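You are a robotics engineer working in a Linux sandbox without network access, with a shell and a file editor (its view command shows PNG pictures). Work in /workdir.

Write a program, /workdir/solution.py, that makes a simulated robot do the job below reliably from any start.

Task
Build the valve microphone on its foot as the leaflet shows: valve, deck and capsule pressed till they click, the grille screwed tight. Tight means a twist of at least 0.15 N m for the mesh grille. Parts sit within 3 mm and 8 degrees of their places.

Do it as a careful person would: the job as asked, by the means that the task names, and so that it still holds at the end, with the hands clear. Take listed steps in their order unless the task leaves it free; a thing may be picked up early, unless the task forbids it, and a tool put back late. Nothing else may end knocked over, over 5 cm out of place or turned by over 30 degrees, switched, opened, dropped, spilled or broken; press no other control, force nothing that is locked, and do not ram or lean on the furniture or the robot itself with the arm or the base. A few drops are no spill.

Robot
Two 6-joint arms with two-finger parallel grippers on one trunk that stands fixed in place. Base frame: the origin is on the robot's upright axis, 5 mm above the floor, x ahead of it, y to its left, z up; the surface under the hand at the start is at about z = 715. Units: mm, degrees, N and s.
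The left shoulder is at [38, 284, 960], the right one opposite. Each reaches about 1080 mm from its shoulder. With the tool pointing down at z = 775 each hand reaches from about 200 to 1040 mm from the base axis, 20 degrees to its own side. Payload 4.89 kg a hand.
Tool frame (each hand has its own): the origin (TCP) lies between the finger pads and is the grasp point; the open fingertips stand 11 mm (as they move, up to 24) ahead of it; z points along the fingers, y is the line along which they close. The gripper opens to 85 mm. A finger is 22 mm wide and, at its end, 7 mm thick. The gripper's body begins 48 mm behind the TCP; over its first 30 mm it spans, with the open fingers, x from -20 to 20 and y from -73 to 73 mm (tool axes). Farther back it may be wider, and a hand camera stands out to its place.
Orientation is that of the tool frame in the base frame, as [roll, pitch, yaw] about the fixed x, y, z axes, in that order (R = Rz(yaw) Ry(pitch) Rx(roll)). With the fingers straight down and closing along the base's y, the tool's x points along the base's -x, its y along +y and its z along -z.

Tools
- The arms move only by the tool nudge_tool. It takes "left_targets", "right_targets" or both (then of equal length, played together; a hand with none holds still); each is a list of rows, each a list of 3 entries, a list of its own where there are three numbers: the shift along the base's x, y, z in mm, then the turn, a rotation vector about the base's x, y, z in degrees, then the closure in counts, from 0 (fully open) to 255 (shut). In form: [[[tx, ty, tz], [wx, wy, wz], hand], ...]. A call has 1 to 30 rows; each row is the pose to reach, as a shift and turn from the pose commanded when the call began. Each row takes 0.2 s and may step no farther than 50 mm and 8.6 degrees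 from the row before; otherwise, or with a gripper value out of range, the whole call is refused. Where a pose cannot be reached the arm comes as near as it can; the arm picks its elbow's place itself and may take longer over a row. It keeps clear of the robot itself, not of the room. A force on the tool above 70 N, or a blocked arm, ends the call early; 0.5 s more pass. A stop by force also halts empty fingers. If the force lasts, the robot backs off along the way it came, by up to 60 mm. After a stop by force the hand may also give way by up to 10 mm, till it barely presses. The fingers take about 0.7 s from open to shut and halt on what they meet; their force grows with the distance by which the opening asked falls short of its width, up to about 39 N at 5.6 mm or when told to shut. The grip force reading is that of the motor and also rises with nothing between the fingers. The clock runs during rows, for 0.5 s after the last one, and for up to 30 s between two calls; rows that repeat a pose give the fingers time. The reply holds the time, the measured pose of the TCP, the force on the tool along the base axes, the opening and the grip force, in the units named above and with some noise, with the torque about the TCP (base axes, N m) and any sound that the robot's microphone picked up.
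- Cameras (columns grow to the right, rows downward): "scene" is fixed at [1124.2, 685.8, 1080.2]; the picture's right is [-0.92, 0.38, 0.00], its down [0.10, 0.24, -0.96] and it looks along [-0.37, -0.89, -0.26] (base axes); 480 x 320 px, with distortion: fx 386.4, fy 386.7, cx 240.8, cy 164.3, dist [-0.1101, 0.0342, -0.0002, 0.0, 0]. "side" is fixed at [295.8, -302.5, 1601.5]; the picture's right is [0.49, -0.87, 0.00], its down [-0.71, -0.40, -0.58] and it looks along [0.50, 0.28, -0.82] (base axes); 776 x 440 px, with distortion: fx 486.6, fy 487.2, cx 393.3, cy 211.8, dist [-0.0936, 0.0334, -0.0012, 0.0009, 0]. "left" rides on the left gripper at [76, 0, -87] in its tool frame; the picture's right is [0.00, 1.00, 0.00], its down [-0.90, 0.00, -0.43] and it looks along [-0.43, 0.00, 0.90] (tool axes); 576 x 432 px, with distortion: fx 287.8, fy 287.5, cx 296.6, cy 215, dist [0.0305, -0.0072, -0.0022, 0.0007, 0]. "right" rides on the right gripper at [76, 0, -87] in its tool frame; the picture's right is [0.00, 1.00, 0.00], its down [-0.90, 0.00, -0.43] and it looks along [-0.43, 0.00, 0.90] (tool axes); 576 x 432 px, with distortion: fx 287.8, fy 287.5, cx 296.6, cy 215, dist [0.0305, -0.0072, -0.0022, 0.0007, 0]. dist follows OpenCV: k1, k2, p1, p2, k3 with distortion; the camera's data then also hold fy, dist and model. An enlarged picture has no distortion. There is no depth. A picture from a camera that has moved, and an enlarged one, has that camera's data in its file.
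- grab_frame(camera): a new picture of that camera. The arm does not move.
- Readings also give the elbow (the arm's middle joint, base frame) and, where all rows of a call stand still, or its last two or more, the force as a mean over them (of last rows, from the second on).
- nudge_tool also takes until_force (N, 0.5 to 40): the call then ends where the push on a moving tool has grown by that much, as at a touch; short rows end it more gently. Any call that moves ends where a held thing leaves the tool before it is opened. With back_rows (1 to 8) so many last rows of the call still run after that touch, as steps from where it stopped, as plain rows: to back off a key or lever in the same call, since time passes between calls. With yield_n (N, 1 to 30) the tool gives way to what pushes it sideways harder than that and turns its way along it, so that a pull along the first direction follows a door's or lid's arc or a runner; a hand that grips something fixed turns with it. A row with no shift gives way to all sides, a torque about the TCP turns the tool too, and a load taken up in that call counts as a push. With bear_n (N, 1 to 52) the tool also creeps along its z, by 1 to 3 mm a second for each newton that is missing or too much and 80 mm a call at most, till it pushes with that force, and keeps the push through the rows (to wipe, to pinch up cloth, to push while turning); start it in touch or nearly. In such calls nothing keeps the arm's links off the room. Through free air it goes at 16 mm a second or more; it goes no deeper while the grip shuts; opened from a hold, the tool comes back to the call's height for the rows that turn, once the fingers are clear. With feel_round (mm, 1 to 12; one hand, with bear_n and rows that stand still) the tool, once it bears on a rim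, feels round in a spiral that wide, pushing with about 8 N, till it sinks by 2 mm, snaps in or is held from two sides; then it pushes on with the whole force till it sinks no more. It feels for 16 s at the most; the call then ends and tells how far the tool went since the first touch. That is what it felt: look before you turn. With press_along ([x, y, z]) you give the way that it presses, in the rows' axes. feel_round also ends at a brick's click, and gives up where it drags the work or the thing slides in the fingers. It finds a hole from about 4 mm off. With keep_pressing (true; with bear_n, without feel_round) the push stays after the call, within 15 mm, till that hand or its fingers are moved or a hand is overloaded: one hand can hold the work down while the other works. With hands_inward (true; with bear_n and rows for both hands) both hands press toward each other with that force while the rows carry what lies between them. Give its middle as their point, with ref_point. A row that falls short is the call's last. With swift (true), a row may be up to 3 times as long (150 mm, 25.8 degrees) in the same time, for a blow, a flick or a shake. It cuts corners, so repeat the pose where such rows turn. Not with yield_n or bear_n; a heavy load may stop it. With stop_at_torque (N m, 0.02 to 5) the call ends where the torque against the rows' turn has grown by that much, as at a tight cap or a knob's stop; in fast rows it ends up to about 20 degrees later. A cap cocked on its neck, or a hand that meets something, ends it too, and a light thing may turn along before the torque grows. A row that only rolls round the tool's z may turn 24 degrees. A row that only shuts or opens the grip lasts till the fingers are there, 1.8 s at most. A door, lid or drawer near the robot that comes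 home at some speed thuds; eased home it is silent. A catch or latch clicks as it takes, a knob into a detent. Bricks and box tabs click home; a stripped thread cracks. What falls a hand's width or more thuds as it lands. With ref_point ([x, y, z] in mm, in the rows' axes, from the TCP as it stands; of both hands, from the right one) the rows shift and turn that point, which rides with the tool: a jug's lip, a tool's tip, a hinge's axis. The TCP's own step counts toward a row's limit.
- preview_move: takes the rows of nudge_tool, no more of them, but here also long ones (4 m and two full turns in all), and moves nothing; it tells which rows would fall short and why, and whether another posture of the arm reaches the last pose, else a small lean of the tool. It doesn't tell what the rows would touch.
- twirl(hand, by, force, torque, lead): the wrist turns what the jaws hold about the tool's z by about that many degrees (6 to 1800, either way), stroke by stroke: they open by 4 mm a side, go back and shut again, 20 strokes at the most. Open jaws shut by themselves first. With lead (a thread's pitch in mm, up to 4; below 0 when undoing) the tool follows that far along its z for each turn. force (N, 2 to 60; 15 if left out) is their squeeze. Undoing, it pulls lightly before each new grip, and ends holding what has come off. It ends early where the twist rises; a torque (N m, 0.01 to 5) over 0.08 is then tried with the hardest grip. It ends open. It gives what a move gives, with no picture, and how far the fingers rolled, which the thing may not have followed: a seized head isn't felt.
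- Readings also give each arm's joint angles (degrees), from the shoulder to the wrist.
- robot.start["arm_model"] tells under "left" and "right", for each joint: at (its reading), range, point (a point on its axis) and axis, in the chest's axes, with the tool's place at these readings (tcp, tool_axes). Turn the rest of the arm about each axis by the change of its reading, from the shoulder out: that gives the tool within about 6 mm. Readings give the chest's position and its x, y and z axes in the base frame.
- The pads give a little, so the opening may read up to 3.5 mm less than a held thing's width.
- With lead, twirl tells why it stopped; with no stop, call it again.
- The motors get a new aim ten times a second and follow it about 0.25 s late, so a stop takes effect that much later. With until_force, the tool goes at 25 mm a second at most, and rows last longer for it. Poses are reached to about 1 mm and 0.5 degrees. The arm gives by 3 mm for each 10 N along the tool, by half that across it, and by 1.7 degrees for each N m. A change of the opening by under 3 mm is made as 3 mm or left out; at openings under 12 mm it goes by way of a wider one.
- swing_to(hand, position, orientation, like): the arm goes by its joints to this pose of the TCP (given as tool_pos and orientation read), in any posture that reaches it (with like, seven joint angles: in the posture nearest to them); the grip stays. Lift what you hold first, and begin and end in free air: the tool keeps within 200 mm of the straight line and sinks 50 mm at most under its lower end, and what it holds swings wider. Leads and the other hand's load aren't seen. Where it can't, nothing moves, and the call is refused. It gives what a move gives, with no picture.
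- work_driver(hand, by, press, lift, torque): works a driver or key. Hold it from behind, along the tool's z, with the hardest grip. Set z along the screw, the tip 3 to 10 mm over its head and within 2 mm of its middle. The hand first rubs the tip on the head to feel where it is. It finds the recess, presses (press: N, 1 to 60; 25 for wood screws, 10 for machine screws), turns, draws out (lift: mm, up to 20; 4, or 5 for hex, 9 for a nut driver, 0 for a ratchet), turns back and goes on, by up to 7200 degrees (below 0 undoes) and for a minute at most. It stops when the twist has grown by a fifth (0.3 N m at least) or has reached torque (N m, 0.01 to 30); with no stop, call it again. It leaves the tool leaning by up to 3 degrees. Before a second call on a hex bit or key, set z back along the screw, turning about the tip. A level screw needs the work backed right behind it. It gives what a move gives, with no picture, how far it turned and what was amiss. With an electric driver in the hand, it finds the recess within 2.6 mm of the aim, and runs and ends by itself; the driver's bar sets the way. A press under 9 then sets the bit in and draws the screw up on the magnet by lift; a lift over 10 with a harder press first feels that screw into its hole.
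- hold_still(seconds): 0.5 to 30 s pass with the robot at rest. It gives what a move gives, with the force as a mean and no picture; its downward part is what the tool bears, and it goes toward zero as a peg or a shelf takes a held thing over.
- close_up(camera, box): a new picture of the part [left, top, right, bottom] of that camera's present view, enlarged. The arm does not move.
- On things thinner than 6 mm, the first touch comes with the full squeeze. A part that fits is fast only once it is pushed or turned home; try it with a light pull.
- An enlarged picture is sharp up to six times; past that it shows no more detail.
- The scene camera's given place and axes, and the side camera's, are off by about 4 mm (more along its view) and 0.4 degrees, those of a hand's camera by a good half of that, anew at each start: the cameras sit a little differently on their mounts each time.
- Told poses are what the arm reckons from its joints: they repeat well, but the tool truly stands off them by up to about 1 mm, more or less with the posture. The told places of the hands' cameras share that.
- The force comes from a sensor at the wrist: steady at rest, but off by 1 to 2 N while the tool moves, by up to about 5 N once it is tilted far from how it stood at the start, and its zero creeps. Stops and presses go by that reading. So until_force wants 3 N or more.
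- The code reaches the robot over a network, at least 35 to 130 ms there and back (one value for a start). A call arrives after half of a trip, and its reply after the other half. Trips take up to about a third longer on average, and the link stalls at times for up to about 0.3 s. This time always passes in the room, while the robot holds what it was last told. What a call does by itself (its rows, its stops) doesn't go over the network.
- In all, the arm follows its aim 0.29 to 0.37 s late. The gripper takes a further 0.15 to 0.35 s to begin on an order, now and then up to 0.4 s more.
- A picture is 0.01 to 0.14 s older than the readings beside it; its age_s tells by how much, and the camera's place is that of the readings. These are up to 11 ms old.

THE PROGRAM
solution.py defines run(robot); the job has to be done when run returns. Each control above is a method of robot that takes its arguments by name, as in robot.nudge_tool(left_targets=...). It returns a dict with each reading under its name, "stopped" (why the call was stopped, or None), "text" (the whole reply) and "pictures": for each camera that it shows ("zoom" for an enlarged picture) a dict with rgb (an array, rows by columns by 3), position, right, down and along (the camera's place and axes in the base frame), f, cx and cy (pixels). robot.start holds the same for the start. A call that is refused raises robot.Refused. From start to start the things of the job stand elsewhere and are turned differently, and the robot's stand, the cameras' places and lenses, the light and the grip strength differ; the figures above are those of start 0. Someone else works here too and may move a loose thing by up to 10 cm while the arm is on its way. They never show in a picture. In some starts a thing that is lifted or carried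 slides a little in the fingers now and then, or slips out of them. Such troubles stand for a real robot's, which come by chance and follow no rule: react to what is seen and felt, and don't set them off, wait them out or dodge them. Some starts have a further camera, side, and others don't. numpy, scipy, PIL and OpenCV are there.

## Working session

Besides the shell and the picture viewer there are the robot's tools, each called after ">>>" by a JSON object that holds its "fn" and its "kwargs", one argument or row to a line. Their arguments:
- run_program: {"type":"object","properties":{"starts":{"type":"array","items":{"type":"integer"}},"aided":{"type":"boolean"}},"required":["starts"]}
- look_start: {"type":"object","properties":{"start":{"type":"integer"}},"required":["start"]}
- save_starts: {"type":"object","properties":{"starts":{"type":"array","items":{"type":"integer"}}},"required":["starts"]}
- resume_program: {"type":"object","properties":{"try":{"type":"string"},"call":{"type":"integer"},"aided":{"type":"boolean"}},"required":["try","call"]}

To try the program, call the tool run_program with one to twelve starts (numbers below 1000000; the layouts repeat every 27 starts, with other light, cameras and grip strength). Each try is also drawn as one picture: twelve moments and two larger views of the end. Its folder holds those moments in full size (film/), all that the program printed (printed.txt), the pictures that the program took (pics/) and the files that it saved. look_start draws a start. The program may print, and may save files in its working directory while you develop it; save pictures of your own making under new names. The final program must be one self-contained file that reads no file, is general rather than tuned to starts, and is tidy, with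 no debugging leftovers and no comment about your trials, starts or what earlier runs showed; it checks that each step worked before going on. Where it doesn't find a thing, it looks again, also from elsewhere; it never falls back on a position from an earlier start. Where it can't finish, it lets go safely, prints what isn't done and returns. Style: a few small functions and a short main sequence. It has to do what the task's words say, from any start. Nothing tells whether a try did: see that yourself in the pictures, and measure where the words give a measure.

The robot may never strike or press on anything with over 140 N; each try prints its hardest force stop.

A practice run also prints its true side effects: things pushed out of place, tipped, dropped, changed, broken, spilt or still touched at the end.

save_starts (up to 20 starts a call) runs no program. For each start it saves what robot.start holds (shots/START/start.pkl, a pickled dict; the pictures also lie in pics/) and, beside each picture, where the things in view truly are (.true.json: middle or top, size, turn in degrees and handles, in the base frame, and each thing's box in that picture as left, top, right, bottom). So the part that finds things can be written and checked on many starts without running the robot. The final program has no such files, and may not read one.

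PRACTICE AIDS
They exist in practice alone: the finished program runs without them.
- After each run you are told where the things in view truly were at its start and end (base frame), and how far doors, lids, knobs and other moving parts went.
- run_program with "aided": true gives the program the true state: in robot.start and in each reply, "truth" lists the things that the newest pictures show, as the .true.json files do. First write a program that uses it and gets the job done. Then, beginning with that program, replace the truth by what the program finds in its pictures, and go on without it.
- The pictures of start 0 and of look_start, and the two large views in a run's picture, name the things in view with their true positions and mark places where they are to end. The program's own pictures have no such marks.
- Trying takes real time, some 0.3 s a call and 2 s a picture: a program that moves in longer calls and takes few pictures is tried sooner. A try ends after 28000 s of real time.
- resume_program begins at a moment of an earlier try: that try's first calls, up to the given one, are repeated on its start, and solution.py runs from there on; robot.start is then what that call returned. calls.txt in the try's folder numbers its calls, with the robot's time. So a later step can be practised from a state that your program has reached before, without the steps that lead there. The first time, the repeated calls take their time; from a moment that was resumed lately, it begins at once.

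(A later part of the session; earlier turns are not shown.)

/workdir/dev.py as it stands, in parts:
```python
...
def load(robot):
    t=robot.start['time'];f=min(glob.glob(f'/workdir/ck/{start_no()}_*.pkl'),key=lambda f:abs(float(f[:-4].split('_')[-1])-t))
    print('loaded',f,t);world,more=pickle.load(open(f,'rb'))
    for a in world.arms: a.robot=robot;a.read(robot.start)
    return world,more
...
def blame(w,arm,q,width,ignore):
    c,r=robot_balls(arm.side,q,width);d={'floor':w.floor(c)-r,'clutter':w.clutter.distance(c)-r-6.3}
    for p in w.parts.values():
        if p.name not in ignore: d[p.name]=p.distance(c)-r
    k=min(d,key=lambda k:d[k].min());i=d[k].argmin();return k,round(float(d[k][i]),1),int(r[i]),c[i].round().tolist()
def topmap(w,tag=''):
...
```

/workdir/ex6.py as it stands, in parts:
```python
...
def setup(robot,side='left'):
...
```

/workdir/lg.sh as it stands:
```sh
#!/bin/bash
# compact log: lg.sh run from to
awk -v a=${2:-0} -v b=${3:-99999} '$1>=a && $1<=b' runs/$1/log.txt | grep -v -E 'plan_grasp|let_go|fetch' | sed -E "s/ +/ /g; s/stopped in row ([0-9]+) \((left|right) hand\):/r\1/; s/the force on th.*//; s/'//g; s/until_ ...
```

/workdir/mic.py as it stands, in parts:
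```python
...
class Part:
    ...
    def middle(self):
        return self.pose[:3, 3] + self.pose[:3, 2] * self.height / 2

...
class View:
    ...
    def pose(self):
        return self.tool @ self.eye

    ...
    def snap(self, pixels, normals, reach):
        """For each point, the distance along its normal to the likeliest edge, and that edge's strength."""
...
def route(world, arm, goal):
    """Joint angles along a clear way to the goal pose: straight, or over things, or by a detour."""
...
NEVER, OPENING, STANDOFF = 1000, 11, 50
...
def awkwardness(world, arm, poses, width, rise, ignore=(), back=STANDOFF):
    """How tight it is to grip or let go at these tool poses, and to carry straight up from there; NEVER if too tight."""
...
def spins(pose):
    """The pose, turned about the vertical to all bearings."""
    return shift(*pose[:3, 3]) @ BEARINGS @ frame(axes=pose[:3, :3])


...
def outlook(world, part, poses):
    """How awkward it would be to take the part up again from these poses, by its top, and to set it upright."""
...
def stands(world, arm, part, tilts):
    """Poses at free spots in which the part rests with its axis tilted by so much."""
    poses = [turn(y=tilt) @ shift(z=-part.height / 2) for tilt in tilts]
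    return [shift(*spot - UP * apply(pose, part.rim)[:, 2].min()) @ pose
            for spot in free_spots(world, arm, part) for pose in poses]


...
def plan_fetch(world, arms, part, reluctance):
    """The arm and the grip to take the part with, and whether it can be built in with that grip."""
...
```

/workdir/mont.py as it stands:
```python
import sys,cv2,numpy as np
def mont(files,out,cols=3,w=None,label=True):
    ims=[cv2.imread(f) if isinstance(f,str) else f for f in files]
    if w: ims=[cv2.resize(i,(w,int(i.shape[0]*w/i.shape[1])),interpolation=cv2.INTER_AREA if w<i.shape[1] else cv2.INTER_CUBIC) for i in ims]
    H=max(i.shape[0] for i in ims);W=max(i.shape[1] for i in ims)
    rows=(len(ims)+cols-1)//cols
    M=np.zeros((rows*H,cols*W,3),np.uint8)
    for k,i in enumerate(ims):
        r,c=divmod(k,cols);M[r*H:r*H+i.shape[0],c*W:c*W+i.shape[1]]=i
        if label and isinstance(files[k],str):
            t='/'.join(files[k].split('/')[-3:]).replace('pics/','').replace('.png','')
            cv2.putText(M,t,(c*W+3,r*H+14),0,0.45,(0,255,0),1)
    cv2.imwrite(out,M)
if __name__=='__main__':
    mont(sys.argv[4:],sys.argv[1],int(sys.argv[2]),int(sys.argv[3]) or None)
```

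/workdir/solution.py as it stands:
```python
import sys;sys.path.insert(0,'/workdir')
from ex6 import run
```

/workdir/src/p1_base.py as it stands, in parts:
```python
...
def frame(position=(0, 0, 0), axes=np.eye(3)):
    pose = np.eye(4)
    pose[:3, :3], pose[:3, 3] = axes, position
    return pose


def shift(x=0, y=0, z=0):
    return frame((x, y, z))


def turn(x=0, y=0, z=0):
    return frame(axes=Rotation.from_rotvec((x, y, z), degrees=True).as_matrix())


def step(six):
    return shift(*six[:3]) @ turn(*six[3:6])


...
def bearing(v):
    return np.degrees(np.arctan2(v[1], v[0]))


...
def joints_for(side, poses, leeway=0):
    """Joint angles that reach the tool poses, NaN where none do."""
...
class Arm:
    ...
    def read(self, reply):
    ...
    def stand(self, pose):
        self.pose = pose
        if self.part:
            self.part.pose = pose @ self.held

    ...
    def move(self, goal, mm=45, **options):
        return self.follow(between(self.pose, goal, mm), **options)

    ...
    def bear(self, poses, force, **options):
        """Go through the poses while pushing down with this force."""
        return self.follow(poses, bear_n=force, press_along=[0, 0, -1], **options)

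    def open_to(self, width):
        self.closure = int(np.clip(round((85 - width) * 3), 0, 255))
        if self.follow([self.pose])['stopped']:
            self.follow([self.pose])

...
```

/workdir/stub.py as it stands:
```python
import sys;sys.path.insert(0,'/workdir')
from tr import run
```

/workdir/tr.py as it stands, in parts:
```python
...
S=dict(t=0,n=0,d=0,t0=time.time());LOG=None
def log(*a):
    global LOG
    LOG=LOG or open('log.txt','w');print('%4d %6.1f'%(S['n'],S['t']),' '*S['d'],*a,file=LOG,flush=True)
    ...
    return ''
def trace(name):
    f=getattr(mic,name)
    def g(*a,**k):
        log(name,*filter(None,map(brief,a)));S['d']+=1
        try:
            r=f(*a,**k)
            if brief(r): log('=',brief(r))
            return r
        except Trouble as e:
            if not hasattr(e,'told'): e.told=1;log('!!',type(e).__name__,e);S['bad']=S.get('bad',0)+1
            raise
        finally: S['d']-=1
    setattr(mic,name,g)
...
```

>>> {"fn": "resume_program", "kwargs": {
  "try": "055_start2",
  "call": 470,
  "aided": true
}}

```text
start 2: the program ran to its end; ended at 947 s after 39 calls; force stops 0; side effects: none; picture: runs/056_start2/film.png
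truly, at the start (base frame, mm): transformer can middle [950.0, 403.0, 727.0], turned 88.0 degrees; round circuit card middle [825.0, 444.0, 731.0], turned 58.0 degrees; trim ring middle [659.0, 118.0, 733.0], turned 88.0 degrees; body tube middle [797.0, -22.0, 757.0], turned -81.0 degrees; foam windscreen middle [869.0, 133.0, 754.0], turned -94.0 degrees; miniature valve middle [773.0, 329.0, 750.0], turned -94.0 degrees; capsule deck middle [636.0, 278.0, 725.0], turned -41.0 degrees; microphone capsule middle [954.0, 306.0, 726.0], turned -149.0 degrees; mesh grille middle [713.0, -22.0, 741.0], turned -88.0 degrees; microphone foot middle [767.0, 225.0, 792.0], turned -94.0 degrees; capsule holder middle [876.0, 323.0, 734.0], turned -94.0 degrees; microphone job board middle [792.0, 223.0, 723.0], turned -94.0 degrees
truly, at the end (base frame, mm): trim ring middle [768.0, 224.0, 775.0], turned 171.0 degrees; body tube middle [768.0, 225.0, 819.0], turned -82.0 degrees; foam windscreen middle [870.0, 133.0, 754.0], turned -94.0 degrees; capsule deck middle [768.0, 224.0, 858.0], turned -94.0 degrees; microphone capsule middle [768.0, 224.0, 869.0], turned -153.0 degrees; mesh grille middle [714.0, 61.0, 753.0], turned 24.0 degrees; microphone foot middle [768.0, 224.0, 792.0], turned -94.0 degrees; microphone job board middle [793.0, 223.0, 723.0], turned -94.0 degrees; capsule holder middle [877.0, 323.0, 734.0], turned -94.0 degrees; microphone leaflet middle [1120.0, 288.0, 850.0], turned -99.0 degrees; yellow duster middle [928.0, -107.0, 734.0], its own corners [[923.0, -201.0, 718.0], [915.0, -95.0, 718.0], [1001.0, -15.0, 718.0], [988.0, -192.0, 718.0]], 30% lying open
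up 5 [767.2 224.4 903.5] [-0.3 -0.4 -0.2] 0.0 deck[850.0, 867.0] gril[867.0, 914.0]
up 60 [767.2 224.6 958.9] [-0.1 -0.4 -0.3] -0.01 deck[850.0, 867.0] caps[860.0, 878.0] gril[922.0, 970.0]
put [713.5  61.  765.6] [-0.1 -0.4  0.5] 0.02 deck[850.0, 867.0] caps[860.0, 878.0] gril[729.0, 776.0]
touch [767.6 224.1 902.7] [ 0.1 -0.5  1.6] 0.01 deck[850.0, 867.0] caps[860.0, 878.0] gril[729.0, 776.0]
bear 20 [767.9 224.  902.6] [-3.8  0.3 20.4] 0.02 
bear 44 heard: snap [767.5 224.  902.5] [-9.9  1.4 43.4] 0.01 
bear 52 [767.7 224.  902.5] [-12.   2.  53.] 0.03 
off [767.9 224.7 939. ] [ 0.3 -0.7 -0.2] 0.0 deck[850.0, 867.0] caps[860.0, 878.0] gril[729.0, 776.0]
grip 36.9 [767.7 224.5 884.3] [1.2 0.  1.5] 0.0 
up 3 [767.7 224.6 884.3] [ 0.1 -0.6 -4.4] 0.01 deck[850.0, 867.0] caps[860.0, 878.0] gril[729.0, 776.0]
back [767.6 224.6 884.3] [-0.9 -0.7  2.4] 0.02 
open [766.8 223.9 939.1] [ 0.1 -0.5  0. ] 0.0 
touch [767.8 224.4 902.9] [-0.4 -0.2  1.2] 0.01 deck[850.0, 867.0] caps[860.0, 878.0] gril[729.0, 776.0]
bear 20 [767.8 224.3 902.7] [-4.5  0.8 20.3] 0.03 
bear 44 [767.9 224.2 902.6] [-10.   -0.6  43.4] 0.01 
off [767.6 224.2 938.6] [-0.3 -0.1  0.4] 0.0 deck[850.0, 867.0] caps[860.0, 878.0] gril[729.0, 776.0]
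LATCHED
```

```bash
cd /workdir
cat >> ex6.py <<'E'
def run(robot):
    arm,say=setup(robot);arm.closure=85;home=frame((767.5,224.5,899),arm.pose[:3,:3])
    arm.go(shift(z=60)@home);arm.open_to(0)
    arm.move(shift(z=20)@home,mm=2.5,until_force=4);say('touch',1)
    for f in (20,44,52): arm.bear([arm.pose]*8,f);say(f'bear {f}')
    for _ in range(2): arm.go(shift(z=70)@home,mm=10)
    say('off',1)
E
```

```text
(no output)
```

>>> {"fn": "resume_program", "kwargs": {
  "try": "055_start2",
  "call": 470,
  "aided": true
}}

```text
start 2: the program ran to its end; ended at 900 s after 10 calls; force stops 0; side effects: none; picture: runs/057_start2/film.png
truly, at the start (base frame, mm): transformer can middle [950.0, 403.0, 727.0], turned 88.0 degrees; round circuit card middle [825.0, 444.0, 731.0], turned 58.0 degrees; trim ring middle [659.0, 118.0, 733.0], turned 88.0 degrees; body tube middle [797.0, -22.0, 757.0], turned -81.0 degrees; foam windscreen middle [869.0, 133.0, 754.0], turned -94.0 degrees; miniature valve middle [773.0, 329.0, 750.0], turned -94.0 degrees; capsule deck middle [636.0, 278.0, 725.0], turned -41.0 degrees; microphone capsule middle [954.0, 306.0, 726.0], turned -149.0 degrees; mesh grille middle [713.0, -22.0, 741.0], turned -88.0 degrees; microphone foot middle [767.0, 225.0, 792.0], turned -94.0 degrees; capsule holder middle [876.0, 323.0, 734.0], turned -94.0 degrees; microphone job board middle [792.0, 223.0, 723.0], turned -94.0 degrees
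truly, at the end (base frame, mm): trim ring middle [767.0, 224.0, 775.0], turned 171.0 degrees; body tube middle [768.0, 225.0, 819.0], turned -82.0 degrees; foam windscreen middle [870.0, 133.0, 754.0], turned -94.0 degrees; mesh grille middle [768.0, 224.0, 886.0], turned 19.0 degrees; microphone foot middle [768.0, 224.0, 792.0], turned -94.0 degrees; microphone job board middle [793.0, 223.0, 723.0], turned -94.0 degrees; capsule holder middle [877.0, 323.0, 734.0], turned -94.0 degrees; microphone leaflet middle [1120.0, 288.0, 850.0], turned -99.0 degrees; yellow duster middle [928.0, -107.0, 734.0], its own corners [[923.0, -201.0, 718.0], [915.0, -95.0, 718.0], [1001.0, -15.0, 718.0], [988.0, -192.0, 718.0]], 30% lying open
touch [767.4 224.3 934.1] [-0.2 -0.8  1.7] 0.01 gril[863.0, 910.0]
bear 20 [768.6 224.5 934.1] [-2.1 -0.4 20.2] 0.0 
bear 44 heard: snap [767.7 224.7 934. ] [-8.5  0.6 45. ] 0.01 
bear 52 [767.9 224.6 934. ] [-10.3   0.8  52.3] 0.01 
off [766.9 224.  969.3] [-0.3 -0.5  0. ] 0.01 gril[863.0, 910.0]
```

```bash
cd /workdir && W=130 ./lg.sh 051_start3 436 574 | head -50
```

```text
 436 712.7 CHECKPOINT tube real 1489
 436 712.7 ===== tube
 436 712.7 examine left tube
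 441 724.8 fit#157 examine tube 2 0.92 [0.16 0.23 0.01] [0.07 0.03 -0.] sw 0.20
 441 724.8 fit#159 examine tube 2 0.91 [-0.13 0.24 -0.01] [-0.06 0.03 0.] sw 0.21
 441 724.8 fit#161 examine tube 2 0.91 [0. 0.01 -0.] [0. -0. 0.] sw 0.20
 441 724.8 pick left tube grip(tilt 179 cost 8)
 444 730.7 fit#162 pick tube 1 0.91 [-0.28 0.05 -0.18] [-0. 0. -0.] sw 0.27
 444 730.7 fit#164 pick tube 3 0.90 [-0.08 0.04 -0.2] [-0. 0. 0.] sw 0.16
 448 738.3 fit#165 check_hold tube 1 0.88 [0.3 -0.32 0.23] [0.15 0.14 -0.] sw 0.12
 448 738.3 fit#166 check_hold tube 1 0.88 [0.26 -0.33 0.29] [0.17 0.14 -0.] sw 0.17
 449 741.6 insert left
 449 741.6 lower left
 450 744.4 > heard: thud l {} [758.3,17.0,1009.5] F [0.0,0.1,0.8] M [-0.03,-0.01,0.0] w 0.0 r9 the held thing left the tool; the c
 450 744.4 !! Lost the tube slipped out of the fingers
 450 744.4 empty_hands
 454 750.8 find_parts
 481 784.5 = 1.00
 481 784.5 ===== tube
 481 784.5 !! Lost the tube cannot be gripped where it seems to be
 481 784.5 empty_hands
 483 798.4 seek_foot left
 498 844.9 fit#168 seek_foot foot 3 0.76 [0.34 0. -0.88] [-0.01 -0.01 4.74] sw -0.01
 498 844.9 fit#170 seek_foot foot 3 0.76 [-0.02 0.06 -0.04] [-0. -0.01 0.9] sw -0.01
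 498 844.9 find_parts
 522 863.5 = 1.00
 522 863.5 ===== tube
 522 863.5 !! Lost the tube cannot be gripped where it seems to be
 522 863.5 empty_hands
 524 875.9 find_parts
 548 894.9 = 1.00
 548 894.9 ===== tube
 548 894.9 !! Lost the tube cannot be gripped where it seems to be
 548 894.9 empty_hands
 550 907.8 find_parts
 574 927.3 = 1.00
 574 927.3 Traceback (most recent call last):
```

```bash
cd /workdir; ls runs/051_start3/pics | tail -8 | tr '\n' ' '; ls runs/051_start3/film; ls ck | grep '^3_'; cat t10.py
```

```text
619_zoom.json 619_zoom.png 620_zoom.json 620_zoom.png 621_zoom.json 621_zoom.png 622_zoom.json 622_zoom.png 00_0s.png
01_24s.png
02_79s.png
03_108s.png
04_157s.png
05_204s.png
06_300s.png
07_376s.png
08_474s.png
09_586s.png
10_808s.png
11_930s.png
3_156.7.pkl
3_389.7.pkl
3_442.2.pkl
3_501.6.pkl
3_573.4.pkl
3_648.5.pkl
3_712.7.pkl
import sys
from dev import *
for spec in sys.argv[1:]:
    n,name=spec.split(':');w=offline(int(n));part=w.parts[name]
    print(spec,part.middle.round(),'axis',part.pose[:3,2],[int(norm((part.middle-arm_base(a.side))[:2])) for a in w.arms])
    for a in w.arms:
        res=[]
        for g in grips(part):
            P=part.pose@BEARINGS@g.pose;q=joints_for(a.side,P)
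            for i in np.nonzero(~np.isnan(q[:,0]))[0]:
                if P[i,2,2]<-.3: res.append((blame(w,a,q[i],g.width+OPENING,[name]),int(np.degrees(np.arccos(-P[i,2,2]*.99999))),q[i].round().tolist()))
        res.sort(key=lambda r:-r[0][1]);print('  ',a.name,len(res),*res[:2],sep='\n     ' if res else ' ')
```

```bash
cd /workdir && python3 mont.py v/a.png 3 450 runs/051_start3/pics/{602,609,616}_zoom.png; cat > t11.py <<'E'
import sys
from dev import *
w,_=pickle.load(open('ck/3_712.7.pkl','rb'))
print({k:p.middle.round().tolist() for k,p in w.parts.items()},w.table,w.builder.name)
t=w.parts['tube']
armless=copy.copy(w);armless.arms=[]
for yaw in (31,121):
    t.pose=shift(637,-50,762)@turn(z=yaw)@turn(y=90)@shift(z=-t.height/2)
    t.pose=t.pose@turn(z=bearing(t.pose[2,:3]))
    a,g,f=plan_fetch(armless,w.arms,t,25);print(yaw,a and a.name,g and g.cost,f)
cv2.imwrite('v/b.png',topmap(w))
E
python3 t11.py
```

```text
{'foot': [766.0, 23.0, 821.0], 'tube': [506.0, -44.0, 769.0], 'foam': [664.0, -79.0, 765.0], 'grille': [510.0, 50.0, 752.0], 'holder': [885.0, -67.0, 743.0]} 726.0021625565296 left
31 None None False
121 left 37.177117651376975 True
```

View /workdir/v/a.png

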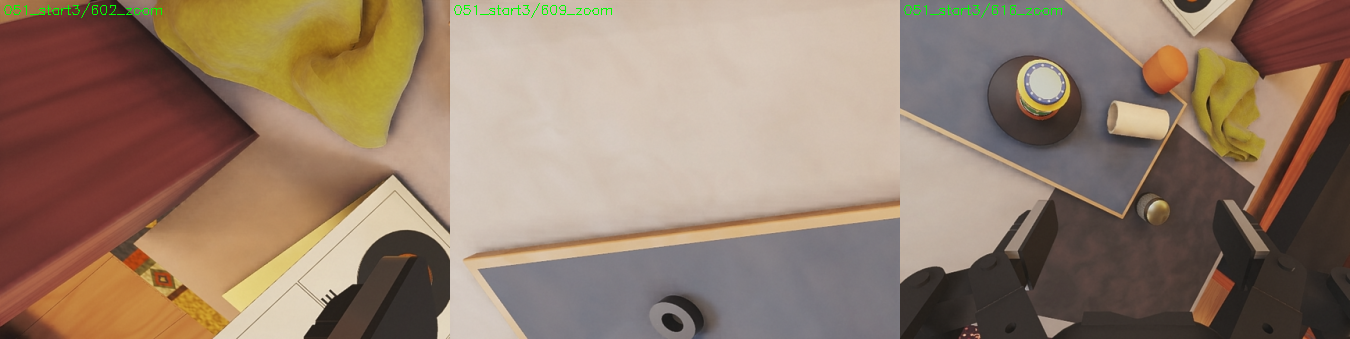

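```bash
cd /workdir && grep -n -i "70 N\|above\|blocked" runs/051_start{5,8}/log.txt | cut -c1-330; W=150 ./lg.sh 051_start5 355 451 | grep -v "bear_n: 1[26]" | awk '!/check_hold/ || ++n%2' | grep -v "fit.*examine"; grep "bear_n': 16" runs/051_start{5,8,10,12}/log.txt | sed -E 's/runs.051_(start[0-9]+).*M \[.*, .*, (.*)\] w.*/\1 \2/' | awk '{if($1!=p)printf "\n%s:",$1; p=$1; printf " %s",$2}'
```

```text
runs/051_start5/log.txt:90: 218  331.7   > heard: snap l {'bear_n': 44} [866.3, 231.2, 864.0] F [-0.1, 0.6, 3.6] M [-0.09, -0.01, 0.0] w 0.0 stopped in row 10 (left hand): the force on the tool passed its limit at 70 N (the readings are from after the stop); the commanded pose is now the measured one
runs/051_start8/log.txt:97: 250  370.3    > heard: snap l {'until_force': 17} [734.9, -68.3, 837.9] F [-1.9, 1.0, 3.1] M [0.15, 0.09, 0.01] w 16.7 stopped in row 7 (left hand): the force on the tool passed its limit at 70 N (the readings are from after the stop); the commanded pose is now the measured one
 355 577.5 CHECKPOINT grille real 1333
 355 577.5 ===== grille
 356 582.6 examine left grille
 363 602.1 pick left grille grip(tilt -143 cost 26)
 366 613.6 fit#146 pick grille 1 0.61 [0.78 0.03 0.26] [0. -0. 0.] sw -0.13
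 366 613.6 fit#148 pick grille 3 0.53 [0.02 0.07 0.51] [-0. 0. 0.] sw -0.20
 370 621.3 fit#149 check_hold grille 1 0.55 [0.35 0.25 0.2] [-0.02 0.02 0.] sw 0.03
 371 624.5 set_down left
 373 629.0 fit#151 check_hold grille 1 0.61 [-0.07 0.04 0.01] [-0.01 0.02 0.] sw 0.03
 375 633.5 > l {uf: 3} [685.8,268.3,741.7] F [3.0,-0.8,-0.3] M [0.02,0.38,-0.2] w 45.3 r7 
 377 636.7 examine left grille
 383 654.8 pick left grille grip(tilt 36 cost 19)
 387 667.0 fit#159 pick grille 1 0.67 [0.23 -0.27 0.03] [0.25 0.13 0.] sw 0.02
 387 667.0 fit#161 pick grille 3 0.57 [0.16 -0.13 0.03] [0.17 0.14 0.] sw -0.12
 391 674.9 fit#162 check_hold grille 1 0.57 [0.14 -0.11 0.43] [-0.14 -0.12 -0.] sw -0.13
 392 678.1 insert left
 392 678.1 lower left
 395 685.3 fit#164 check_hold grille 1 0.65 [0.31 0.1 -0.03] [-0.14 -0.17 -0.] sw -0.14
 396 685.3 fit#166 check_foot foot 1 0.75 [-0.56 0.07 -0.09] [-0. -0. -0.43] sw -0.50
 398 688.0 fit#167 check_hold grille 1 0.62 [-0.05 -0.04 0.07] [-0.08 -0.17 -0.] sw -0.14
 399 688.0 fit#169 check_foot foot 1 0.79 [0.15 -0.17 0.02] [-0. -0. -0.13] sw -0.40
 401 691.9 > heard: pop l {uf: 4} [859.5,231.5,898.2] F [0.7,0.8,0.3] M [-0.09,0.05,-0.09] w 45.3 r5 
 402 693.4 > heard: snap l {} [859.5,231.5,898.2] F [0.7,0.5,0.3] M [-0.08,0.04,-0.06] w 57.9 
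 403 695.2 check_seat left grille 9.00
 404 695.2 fit#170 check_seat grille 1 0.78 [-0.2 0.19 0.43] [-0.28 -0.14 -0.] sw -0.09
 404 695.2 screw left grille
 449 841.5 check_seat left grille 2.50
 450 841.5 fit#171 check_seat grille 1 0.82 [0.34 -0.35 0.58] [0.03 0.36 -0.] sw -0.08
 451 843.5 CHECKPOINT foam real 1694
 451 843.5 ===== foam
 451 843.5 examine left foam

start5: 0.14 0.14 0.16 0.18 0.17 0.17 0.2 0.21 0.21 0.23 0.23 0.25 0.24 0.25
start8: 0.11 0.12 0.13 0.14 0.15 0.15 0.17 0.18 0.18 0.17 0.17 0.18 0.17 0.49
start10: 0.12 0.15 0.16 0.17 0.17 0.17 0.17 0.17 0.16 0.17 0.17 0.28 0.38 0.35
start12: 0.07 0.09 0.1 0.1 0.1 0.11 0.3 0.27 0.21 0.16 0.16 0.2 0.13 0.17 0.46
```

```bash
cd /workdir && W=130 ./lg.sh 051_start8 405 835 | awk '!/check_hold/ || ++n%2' | grep -v -E "empty_hands|=====|= 1.00"
```

```text
 405 678.0 CHECKPOINT grille real 1460
 405 678.0 examine left grille
 410 692.1 fit#157 examine grille 2 0.56 [-0.03 0.38 0.11] [-0.04 -0.41 -0.] sw -0.46
 410 692.1 fit#159 examine grille 2 0.40 [0.03 0.36 -0.39] [0.09 -0.28 0.] sw -0.44
 410 692.1 fit#161 examine grille 2 0.53 [0. -0.05 0.02] [-0. -0. 0.] sw -0.43
 410 692.1 pick left grille grip(tilt 137 cost 26)
 413 704.6 fit#162 pick grille 1 0.53 [-0.39 0.05 0.24] [-0. 0. -0.] sw -0.57
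 413 704.6 fit#164 pick grille 3 0.53 [-0.12 0.02 0.19] [-0. 0. 0.] sw -0.17
 417 712.5 fit#165 check_hold grille 1 0.39 [0.69 0.02 0.73] [0.01 0.74 -0.] sw -0.88
 418 715.6 set_down left
 420 718.1 fit#167 check_hold grille 1 0.39 [0.08 -0.01 0.45] [-0.01 0.24 0.] sw -0.23
 422 722.4 > l {uf: 3} [561.2,-6.9,760.4] F [-0.1,0.2,2.1] M [0.02,-0.13,0.06] w 44.5 r7 
 424 725.6 examine left grille
 429 739.2 fit#170 examine grille 2 0.48 [0.33 -0.07 0.91] [0.01 0.56 -0.] sw -0.10
 429 739.2 fit#172 examine grille 2 0.37 [-0.28 0. -0.8] [-0.16 0.58 -0.] sw -0.18
 429 739.2 fit#174 examine grille 2 0.48 [-0.12 0.04 0.07] [-0. 0. -0.] sw -0.07
 429 739.2 pick left grille grip(tilt 137 cost 26)
 432 751.6 fit#175 pick grille 1 0.50 [-0.45 -0.32 0.19] [0. 0. -0.] sw -0.27
 432 751.6 fit#177 pick grille 3 0.42 [-0.14 -0.13 -0.36] [0. 0. 0.] sw -0.23
 436 759.5 fit#178 check_hold grille 1 0.38 [0.2 -0.45 0.39] [-0.02 1.58 0.] sw -0.59
 437 762.6 set_down left
 439 764.9 fit#180 check_hold grille 1 0.41 [0.46 -0.18 -0.13] [-0.02 1.08 0.] sw -0.25
 441 769.0 > l {uf: 3} [560.9,-6.8,761.1] F [-0.2,0.2,2.1] M [-0.01,-0.15,0.05] w 43.9 r6 
 443 772.2 examine left grille
 448 785.1 fit#183 examine grille 2 0.56 [0.46 0.27 2.15] [0.34 0.51 0.] sw -0.16
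 448 785.1 fit#185 examine grille 2 0.32 [-1.42 -0.91 3.2] [1.39 -1.25 0.] sw -1.21
 448 785.1 fit#187 examine grille 2 0.52 [-0.06 0.1 0.15] [0. -0. 0.] sw -0.09
 448 785.1 pick left grille grip(tilt 137 cost 26)
 451 797.5 fit#188 pick grille 1 0.51 [0.02 -0.26 0.21] [-0. 0. -0.] sw -0.26
 451 797.5 fit#190 pick grille 3 0.50 [0. -0.14 -0.15] [-0. 0.01 -0.] sw -0.24
 455 805.7 fit#191 check_hold grille 1 0.36 [0.77 -0.33 0.58] [-0.01 0.97 0.] sw -0.82
 456 808.8 set_down left
 458 811.1 fit#193 check_hold grille 1 0.38 [-0.09 0.07 0.54] [-0.01 -0.2 -0.] sw -0.30
 460 815.3 > l {uf: 3} [560.9,-7.1,760.1] F [-0.6,0.6,2.1] M [-0.02,-0.2,0.08] w 44.8 r6 
 462 818.7 examine left grille
 467 831.6 fit#196 examine grille 2 0.47 [0.37 0.49 0.89] [-0.63 -0.05 -0.] sw -0.02
 467 831.6 fit#198 examine grille 2 0.35 [0.93 0.27 -0.75] [0.59 0.19 -0.] sw -0.05
 467 831.6 fit#200 examine grille 2 0.46 [-0.04 -0.13 0.08] [-0. -0. -0.] sw -0.00
 467 831.6 pick left grille grip(tilt 137 cost 26)
 470 843.8 fit#201 pick grille 1 0.53 [-0.23 0.2 0.35] [0. 0. -0.] sw -0.26
 470 843.8 fit#203 pick grille 3 0.48 [-0.07 0.05 -0.] [0. 0. -0.] sw 0.07
 474 851.5 fit#204 check_hold grille 1 0.37 [-0.45 0.04 -0.03] [-0.02 -0.72 0.] sw 0.13
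 475 854.8 set_down left
 477 857.0 fit#206 check_hold grille 1 0.43 [0.5 -0.1 -0.18] [-0.01 1.24 0.] sw 0.04
 479 861.0 > l {uf: 3} [561.6,-6.3,760.4] F [-0.4,0.9,1.5] M [-0.06,-0.14,0.1] w 43.2 r6 
 481 864.3 examine left grille
 486 877.9 fit#209 examine grille 2 0.53 [-0.03 -0.65 1.48] [0.7 0.02 0.] sw -0.22
 486 877.9 fit#211 examine grille 2 0.40 [-0.21 0.59 -1.45] [-0.43 0.11 -0.] sw -0.03
 486 877.9 fit#213 examine grille 2 0.51 [0.01 0.1 0.08] [0. -0. 0.] sw -0.18
 486 877.9 pick left grille grip(tilt 137 cost 26)
 489 890.8 fit#214 pick grille 1 0.52 [-0.21 -0.02 0.37] [-0. 0. -0.] sw -0.43
 489 890.8 fit#216 pick grille 3 0.48 [-0.02 0.01 0.07] [-0. 0. 0.] sw -0.10
 493 898.6 fit#217 check_hold grille 1 0.38 [0.74 0.04 0.64] [-0.01 0.46 0.] sw -0.73
 494 901.9 set_down left
 496 904.1 fit#219 check_hold grille 1 0.39 [-0.02 0.09 0.54] [-0.01 -0.07 0.] sw -0.16
 498 908.7 > l {uf: 3} [561.5,-6.1,760.5] F [-0.5,0.6,2.3] M [-0.01,-0.2,0.06] w 44.8 r7 
 500 912.1 !! Lost the grille cannot be gripped where it seems to be
 504 917.5 find_parts
 528 933.0 examine left grille
 533 952.5 fit#222 examine grille 2 0.51 [-0.03 -0.47 -0.48] [-0.4 0.4 -0.] sw -0.28
 533 952.5 fit#224 examine grille 2 0.36 [-0.05 -0.44 0.44] [0.44 0.28 0.] sw -0.50
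 533 952.5 fit#226 examine grille 2 0.51 [-0.05 -0.11 0.11] [-0. 0. -0.] sw -0.20
 533 952.5 pick left grille grip(tilt 137 cost 26)
 536 965.0 fit#227 pick grille 1 0.52 [-0.27 -0.08 0.42] [-0. 0. -0.] sw -0.52
 536 965.0 fit#229 pick grille 3 0.50 [-0.06 -0.03 -0.04] [-0. 0. -0.] sw -0.16
 540 972.9 fit#230 check_hold grille 1 0.38 [0.68 0.04 0.3] [-0.01 1.32 0.] sw -0.48
 541 976.1 set_down left
 543 978.3 fit#232 check_hold grille 1 0.40 [0.72 -0.12 -0.4] [-0.02 1.87 0.] sw -0.19
 545 982.4 > l {uf: 3} [561.7,-7.2,760.8] F [0.0,0.1,1.2] M [-0.04,-0.12,0.07] w 43.6 r6 
 547 985.6 examine left grille
 552 998.4 fit#235 examine grille 2 0.55 [0.77 -0.25 1.81] [0.51 0.25 0.] sw -0.44
 552 998.4 fit#237 examine grille 2 0.40 [0.09 0.55 -1.73] [-0.02 0.46 -0.] sw -0.21
 552 998.4 fit#239 examine grille 2 0.53 [-0.09 0.05 0.06] [0. 0. 0.] sw -0.40
 552 998.4 pick left grille grip(tilt 137 cost 26)
 555 1010.5 fit#240 pick grille 1 0.51 [0.04 -0.12 0.07] [-0. 0. -0.] sw -0.47
 555 1010.5 fit#242 pick grille 3 0.51 [-0. -0.09 -0.1] [-0. 0.01 -0.] sw -0.53
 559 1018.5 fit#243 check_hold grille 1 0.40 [0.52 -0.22 0.52] [-0.01 0.66 0.] sw -1.04
 560 1021.7 set_down left
 562 1023.9 fit#245 check_hold grille 1 0.38 [-0.03 0.06 0.49] [-0. -0.08 -0.] sw -0.58
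 564 1028.1 > l {uf: 3} [562.0,-7.0,761.0] F [-0.2,1.0,2.0] M [-0.07,-0.18,0.11] w 44.8 r6 
 566 1031.3 examine left grille
 571 1044.5 fit#248 examine grille 2 0.53 [0.03 0.1 1.42] [-0.07 0.53 -0.] sw 0.03
 571 1044.5 fit#250 examine grille 2 0.42 [-0.01 0.09 -1.34] [0.22 0.45 0.] sw 0.14
 571 1044.5 fit#252 examine grille 2 0.51 [-0.09 0.01 0.24] [0. 0. 0.] sw 0.14
 571 1044.5 pick left grille grip(tilt 137 cost 26)
 574 1056.7 fit#253 pick grille 1 0.52 [0.08 -0.35 0.22] [-0. 0. -0.] sw -0.05
 574 1056.7 fit#255 pick grille 3 0.48 [0.01 -0.13 -0.19] [-0. 0. 0.] sw -0.02
 578 1064.2 fit#256 check_hold grille 1 0.40 [-0.33 0.07 -0.1] [-0.02 -0.9 -0.] sw 0.09
 579 1067.3 set_down left
 581 1069.7 fit#258 check_hold grille 1 0.54 [-0.31 -0.23 0.54] [-0.05 -0.51 -0.] sw -0.06
 583 1074.1 > l {uf: 3} [561.8,-7.1,760.9] F [-0.1,0.7,1.6] M [-0.03,-0.12,0.08] w 43.2 r6 
 585 1077.3 examine left grille
 590 1090.4 fit#261 examine grille 2 0.54 [0.18 0.13 2.34] [0.04 0.14 -0.] sw -0.24
 590 1090.4 fit#263 examine grille 2 0.32 [-1.51 1. 3.2] [-1.46 -1.68 0.] sw -1.63
 590 1090.4 fit#265 examine grille 2 0.51 [-0.11 -0.03 0.1] [0. 0. 0.] sw -0.17
 590 1090.4 pick left grille grip(tilt 137 cost 26)
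 593 1102.7 fit#266 pick grille 1 0.51 [-0.21 -0.14 0.31] [-0. 0. -0.] sw -0.38
 593 1102.7 fit#268 pick grille 3 0.49 [-0.02 -0.03 -0.] [-0. 0. -0.] sw -0.10
 597 1110.6 fit#269 check_hold grille 1 0.37 [0.54 -0.01 0.74] [-0.01 1.66 0.] sw -0.81
 598 1113.7 set_down left
 600 1116.0 fit#271 check_hold grille 1 0.37 [0.02 0.09 0.47] [-0. 0.03 -0.] sw -0.16
 602 1120.4 > l {uf: 3} [561.3,-6.4,760.6] F [0.2,0.8,1.5] M [-0.08,-0.13,0.11] w 44.8 r7 
 604 1123.6 examine left grille
 609 1136.5 fit#274 examine grille 2 0.55 [0.14 0.17 0.52] [-0.12 0.36 0.] sw -0.24
 609 1136.5 fit#276 examine grille 2 0.44 [-0.18 0.16 -0.36] [0.36 0.29 0.] sw -0.15
 609 1136.5 fit#278 examine grille 2 0.52 [-0.1 -0.01 0.09] [0. 0. 0.] sw -0.18
 609 1136.5 pick left grille grip(tilt 137 cost 26)
 612 1148.6 fit#279 pick grille 1 0.51 [0.01 -0.52 0.28] [-0. 0. -0.] sw -0.38
 612 1148.6 fit#281 pick grille 3 0.48 [0.04 -0.13 -0.2] [-0. 0. 0.] sw -0.28
 616 1156.4 fit#282 check_hold grille 1 0.38 [-0.04 -0.33 0.42] [-0.01 1.03 0.] sw -0.65
 617 1159.5 set_down left
 619 1161.8 fit#284 check_hold grille 1 0.41 [0.4 -0.17 -0.] [-0.01 1.02 0.] sw -0.31
 621 1165.8 > l {uf: 3} [560.8,-6.3,761.2] F [0.3,0.7,2.1] M [-0.06,-0.08,0.1] w 43.9 r6 
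 623 1169.1 !! Lost the grille cannot be gripped where it seems to be
 627 1174.7 seek_foot left
 641 1213.7 fit#287 seek_foot foot 3 0.63 [0.09 0.58 -1.02] [-0. 0.01 0.26] sw 0.00
 641 1213.7 fit#289 seek_foot foot 3 0.64 [0.01 0.01 -0.06] [0. 0. -2.05] sw 0.00
 641 1213.7 find_parts
 665 1236.2 examine left grille
 670 1256.2 fit#291 examine grille 2 0.55 [-0.24 -0.46 -0.12] [-0.13 0.47 0.] sw -0.17
 670 1256.2 fit#293 examine grille 2 0.41 [0.21 -0.42 0.02] [0.21 0.12 0.] sw -0.24
 670 1256.2 fit#295 examine grille 2 0.53 [-0.08 -0.08 0.11] [-0. 0. 0.] sw -0.10
 670 1256.2 pick left grille grip(tilt 137 cost 26)
 673 1268.5 fit#296 pick grille 1 0.54 [0.14 -0.38 0.39] [-0. 0. -0.] sw -0.43
 673 1268.5 fit#298 pick grille 3 0.49 [0.02 -0.12 -0.13] [-0. 0. 0.] sw -0.20
 677 1276.5 fit#299 check_hold grille 1 0.36 [0.86 -0.27 0.51] [-0.02 1.62 0.] sw -0.72
 678 1279.7 set_down left
 680 1281.8 fit#301 check_hold grille 1 0.41 [-0.04 0.09 0.46] [-0. -0. 0.] sw -0.26
 682 1286.0 > l {uf: 3} [581.9,-5.3,760.2] F [-0.4,0.8,1.9] M [-0.08,-0.17,0.11] w 44.5 r6 
 684 1289.2 examine left grille
 689 1302.1 fit#304 examine grille 2 0.52 [0.31 0.67 0.85] [-0.11 0.59 0.] sw -0.40
 689 1302.1 fit#306 examine grille 2 0.39 [0.81 0.12 -0.69] [0.23 0.29 -0.] sw -0.23
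 689 1302.1 fit#308 examine grille 2 0.50 [-0.09 -0.02 0.28] [-0. 0. 0.] sw -0.34
 689 1302.1 pick left grille grip(tilt 137 cost 26)
 692 1314.2 fit#309 pick grille 1 0.51 [-0.19 -0.28 0.1] [-0. 0. -0.] sw -0.40
 692 1314.2 fit#311 pick grille 3 0.46 [-0.05 -0.11 -0.06] [0. 0. 0.] sw -0.31
 696 1322.2 fit#312 check_hold grille 1 0.31 [0.13 0.16 0.14] [0.01 -0.18 0.] sw -0.45
 697 1325.3 set_down left
 699 1327.5 fit#314 check_hold grille 1 0.41 [-0.1 0.08 0.48] [-0.01 -0.14 0.] sw -0.37
 701 1331.7 > l {uf: 3} [581.5,-5.6,760.3] F [-0.1,1.1,1.6] M [-0.08,-0.13,0.11] w 44.8 r6 
 703 1334.8 examine left grille
 708 1347.7 fit#317 examine grille 2 0.49 [0.72 0.4 1.] [-0.31 0.5 -0.] sw -0.39
 708 1347.7 fit#319 examine grille 2 0.36 [0.57 0.65 -0.97] [0.01 0.65 -0.] sw -0.39
 708 1347.7 fit#321 examine grille 2 0.47 [-0.08 -0.09 0.1] [-0. 0. -0.] sw -0.29
 708 1347.7 pick left grille grip(tilt 137 cost 26)
 711 1359.6 fit#322 pick grille 1 0.52 [-0.33 0.15 0.14] [0. 0. -0.] sw -0.38
 711 1359.6 fit#324 pick grille 3 0.45 [-0.09 0.02 -0.09] [0. 0. 0.] sw -0.32
 715 1367.4 fit#325 check_hold grille 1 0.41 [0.48 0.29 -0.08] [-0.01 0.31 0.] sw -0.28
 716 1370.5 set_down left
 718 1372.9 fit#327 check_hold grille 1 0.63 [-0.65 -0.13 0.75] [-0.06 -1.04 -0.] sw -0.38
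 720 1376.8 > l {uf: 3} [582.4,-6.4,761.3] F [-0.2,0.6,1.7] M [-0.04,-0.1,0.08] w 43.2 r6 
 722 1380.0 examine left grille
 727 1392.9 fit#330 examine grille 2 0.52 [0.24 -0.54 3.01] [0.22 0.42 -0.] sw -0.23
 727 1392.9 fit#332 examine grille 2 0.41 [2.21 0.72 6.45] [-0.25 0.26 0.] sw -1.16
 727 1392.9 fit#334 examine grille 2 0.50 [-0.07 0.11 0.12] [0. 0. 0.] sw -0.10
 727 1392.9 pick left grille grip(tilt 137 cost 26)
 730 1405.2 fit#335 pick grille 1 0.52 [-0.25 -0.24 0.14] [0. 0. -0.] sw -0.23
 730 1405.2 fit#337 pick grille 3 0.49 [-0.1 -0.06 -0.18] [0. 0. 0.] sw -0.23
 734 1413.0 fit#338 check_hold grille 1 0.37 [0.55 -0.04 0.47] [-0.01 0.31 0.] sw -0.69
 735 1416.1 set_down left
 737 1418.3 fit#340 check_hold grille 1 0.42 [0.08 0.1 0.41] [0. 0.41 -0.] sw -0.28
 739 1422.4 > l {uf: 3} [581.2,-5.6,760.5] F [-0.5,0.5,2.1] M [-0.02,-0.19,0.09] w 44.8 r6 
 741 1425.6 examine left grille
 746 1438.5 fit#343 examine grille 2 0.51 [0.35 0.21 0.97] [0.22 0.5 0.] sw -0.40
 746 1438.5 fit#345 examine grille 2 0.29 [-1.64 -0.43 4.49] [0.34 -1.69 0.] sw -1.44
 746 1438.5 fit#347 examine grille 2 0.50 [-0.07 0.05 0.11] [0. 0. 0.] sw -0.33
 746 1438.5 pick left grille grip(tilt 137 cost 26)
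 749 1450.2 fit#348 pick grille 1 0.48 [-0.17 -0.09 0.21] [-0. 0. -0.] sw -0.49
 749 1450.2 fit#350 pick grille 3 0.47 [-0.06 -0.03 0.07] [-0. 0. 0.] sw -0.29
 753 1458.1 fit#351 check_hold grille 1 0.40 [0.55 0.09 -0.42] [-0.02 0.17 0.] sw 0.05
 754 1461.2 set_down left
 756 1463.6 fit#353 check_hold grille 1 0.60 [-0.76 -0.11 1.13] [-0. -0.85 -0.] sw -0.37
 758 1467.8 > l {uf: 3} [581.1,-6.5,760.5] F [-0.5,0.0,1.1] M [0.03,-0.16,0.05] w 43.2 r6 
 760 1471.0 !! Lost the grille cannot be gripped where it seems to be
 764 1476.5 find_parts
 789 1497.9 examine left grille
 794 1517.2 fit#356 examine grille 2 0.52 [-0.22 -0.34 0.33] [-0.39 -0.19 -0.] sw -0.20
 794 1517.2 fit#358 examine grille 2 0.39 [0.18 -0.4 -0.38] [0.38 -0.15 0.] sw -0.39
 794 1517.2 fit#360 examine grille 2 0.50 [-0.04 -0.09 0.12] [-0. 0. 0.] sw -0.12
 794 1517.2 pick left grille grip(tilt -143 cost 26)
 797 1529.3 fit#361 pick grille 1 0.57 [0.04 -0.36 0.09] [0. 0. -0.] sw -0.06
 797 1529.3 fit#363 pick grille 3 0.49 [0. -0.11 0.1] [0. 0. -0.] sw 0.01
 801 1536.8 fit#364 check_hold grille 1 0.53 [-0.03 -0.26 0.08] [-0.07 0.42 -0.] sw -0.03
 802 1539.9 set_down left
 804 1544.3 fit#366 check_hold grille 1 0.56 [-0.02 0. -0.02] [-0.03 -0. -0.] sw -0.03
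 806 1548.7 > l {uf: 3} [535.2,-47.6,741.8] F [-2.1,1.8,2.4] M [0.02,-0.37,0.37] w 43.2 r8 
 808 1551.9 examine left grille
 813 1562.4 fit#369 examine grille 2 0.51 [0.17 0.21 0.44] [-0.01 0.09 -0.] sw -0.08
 813 1562.4 fit#371 examine grille 2 0.42 [-1.58 -1.56 0.45] [-0.42 0.92 -0.] sw -4.31
 813 1562.4 fit#373 examine grille 2 0.52 [-0.01 -0. 0.02] [0.01 -0.03 -0.] sw -0.11
 813 1562.4 pick left grille grip(tilt 36 cost 20)
 817 1574.4 fit#374 pick grille 1 0.69 [-0.34 0.6 0.09] [-0.05 -0.35 -0.] sw -0.32
 817 1574.4 fit#376 pick grille 3 0.47 [-0.59 0.44 -0.04] [-0.14 -0.31 0.] sw -0.03
 821 1582.0 fit#377 check_hold grille 1 0.54 [0.09 -0.65 -0.87] [-0.28 -0.23 -0.] sw -0.33
 822 1585.1 insert left
 822 1585.1 lower left
 825 1592.6 fit#379 check_hold grille 1 0.63 [0.35 0.05 -0.17] [-0.08 0.02 -0.] sw -0.34
 826 1592.6 fit#381 check_foot foot 1 0.72 [-0.43 -0.42 -0.1] [-0. 0. 0.54] sw -0.58
 828 1595.1 fit#382 check_hold grille 1 0.64 [0.03 -0.02 0.05] [-0.06 -0.14 -0.] sw -0.34
 829 1595.1 fit#384 check_foot foot 1 0.76 [-0.12 0.06 0.04] [-0. 0. 0.11] sw -0.37
 831 1598.8 > heard: pop l {uf: 4} [730.4,-65.1,895.2] F [-1.4,0.1,-3.6] M [-0.14,-0.38,0.04] w 44.5 r6 
 832 1600.3 > heard: snap l {} [729.6,-64.4,895.3] F [-1.5,-0.1,-3.0] M [-0.09,-0.38,0.06] w 56.0 
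 833 1602.0 check_seat left grille 9.00
 834 1602.0 fit#385 check_seat grille 1 0.70 [0.08 0.14 -0.1] [-0.05 0.04 -0.] sw -0.35
 834 1602.0 screw left grille
```

```bash
cd /workdir && python3 mont.py v/a.png 4 360 runs/051_start8/dbg/{161,167,174,175}*; ls ck | grep '^8_' | tr '\n' ' '
```

```text
8_151.1.pkl 8_152.5.pkl 8_1718.0.pkl 8_247.6.pkl 8_248.7.pkl 8_299.5.pkl 8_301.7.pkl 8_367.1.pkl 8_374.5.pkl 8_442.8.pkl 8_451.2.pkl 8_503.4.pkl 8_522.4.pkl 8_554.4.pkl 8_583.1.pkl 8_602.3.pkl 8_678.0.pkl 
```

View /workdir/v/a.png

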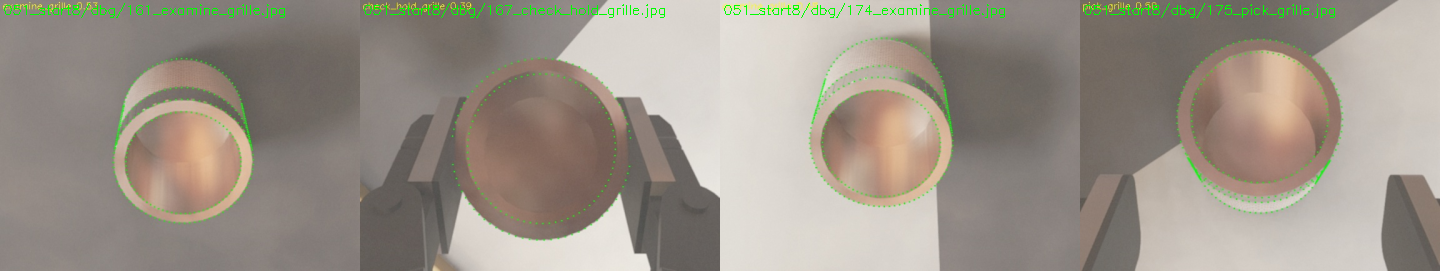

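```bash
cd /workdir && cat > t11.py <<'E'
import sys,time
from dev import *
w,_=pickle.load(open('ck/8_678.0.pkl','rb'))
t=w.parts['grille'];a=w.builder
t.pose=shift(*t.middle)@turn(y=180)@shift(z=-t.height/2)
_,g,f=plan_fetch(w,[a],t,25);print(g.cost,f,g.pose)
a.pose=shift(z=45)@t.pose@g.pose;a.part=t;a.held=inv(g.pose);a.stand(a.pose);a.width=44.5
print(a.joints,a.pose)
pads_level=turn(z=90-bearing(a.held[1,:3]))
for s in stands(w,a,t,(90,-90)):
    G=spins(s)@pads_level;c=awkwardness(w,a,G@inv(a.held),46.5,45);o=outlook(w,t,G);k=(c+o).argmin();t0=time.time()
    try: r=len(route(w,a,shift(z=45)@G[k]@inv(a.held))) if c[k]<NEVER else '-'
    except NoWay as e: r=e
    print(s[:3,3],c[k],o[k],r,time.time()-t0)
E
python3 t11.py
```

```text
26.16596897143855 False [[ 0.74  0.    0.67 -7.01]
 [ 0.    1.    0.    0.  ]
 [-0.67  0.    0.74  3.53]
 [ 0.    0.    0.    1.  ]]
[ 33.69  52.25  64.69  80.1  111.79  26.35] [[  -0.74    0.     -0.67  460.75]
 [   0.      1.      0.   -116.12]
 [   0.67    0.     -0.74  802.77]
 [   0.      0.      0.      1.  ]]
[ 451.37 -147.13  737.41] 6.3496655928006875 5.60558764183556 81 0.025880098342895508
[ 497.84 -147.13  737.41] 1000.0 5.271160829757275 - 5.245208740234375e-06
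[491.37 -87.13 737.41] 6.557238954474823 5.314736861667765 80 0.02529597282409668
[537.84 -87.13 737.41] 1000.0 5.313296213130013 - 5.7220458984375e-06
[531.37  -7.13 737.41] 6.2331374429035815 5.30094081054458 82 0.025350570678710938
[577.84  -7.13 737.41] 1000.0 5.32621171599273 - 3.814697265625e-06
```

```bash
cd /workdir && cat >> t11.py <<'E'
held0=a.held
for d in ([0,0,0,0,0,0],[.7,0,.7,0,.7,0],[-.7,0,.7,0,-.7,0],[.7,0,.7,0,-.7,0],[-.7,0,.7,0,.7,0]):
    a.held=held0@shift(z=t.height/2)@step(d)@shift(z=-t.height/2);a.stand(a.pose)
    s=stands(w,a,t,(90,))[0];G=spins(s)@pads_level;P=G@inv(a.held)
    c=awkwardness(w,a,P,46.5,45);k=c.argmin() if not any(d) else k
    print(d,c[k],blame(w,a,joints_for(a.side,P[k]),57.5,['grille']),blame(w,a,joints_for(a.side,P[k]),46.5,['grille']))
E
python3 t11.py | tail -5
```

```text
[0, 0, 0, 0, 0, 0] 5.960348011441456 ('floor', 9.6, 3, [474.0, -121.0, 728.0]) ('floor', 8.0, 3, [473.0, -127.0, 726.0])
[0.7, 0, 0.7, 0, 0.7, 0] 6.146224962870054 ('floor', 10.2, 3, [473.0, -121.0, 728.0]) ('floor', 8.6, 3, [472.0, -127.0, 727.0])
[-0.7, 0, 0.7, 0, -0.7, 0] 5.783869681156517 ('floor', 9.1, 3, [473.0, -121.0, 727.0]) ('floor', 7.5, 3, [472.0, -127.0, 726.0])
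[0.7, 0, 0.7, 0, -0.7, 0] 5.784528832493335 ('floor', 10.5, 3, [473.0, -121.0, 729.0]) ('floor', 8.9, 3, [472.0, -127.0, 727.0])
[-0.7, 0, 0.7, 0, 0.7, 0] 6.145438506840767 ('floor', 8.8, 3, [473.0, -121.0, 727.0]) ('floor', 7.2, 3, [472.0, -127.0, 726.0])
```

```bash
cd /workdir && python3 - <<'E'
s=open('tr.py').read()
s=s.replace("""        log(name,*filter(None,map(brief,a)));S['d']+=1
""","""        log(name,*filter(None,map(brief,a)));S['d']+=1
        if name=='set_down': dump(a[0])
        if os.path.exists('/workdir/STOP') and name==open('/workdir/STOP').read().strip(): raise RuntimeError('stop')
""")
s=s.replace("S['bad']=S.get('bad',0)+1\n","S['bad']=S.get('bad',0)+1;dump(a[0])\n")
s=s.replace("def trace(name):","""def dump(w):
    if isinstance(w,World): pickle.dump(w,open('w%d.pkl'%S['n'],'wb'))
def trace(name):""")
open('tr.py','w').write(s)
E
ls -la ck/8_678.0.pkl; echo set_down > STOP; cp stub.py solution.py
```

```text
-rw-r--r-- 1 agent agent 13737600 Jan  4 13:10 ck/8_678.0.pkl
```

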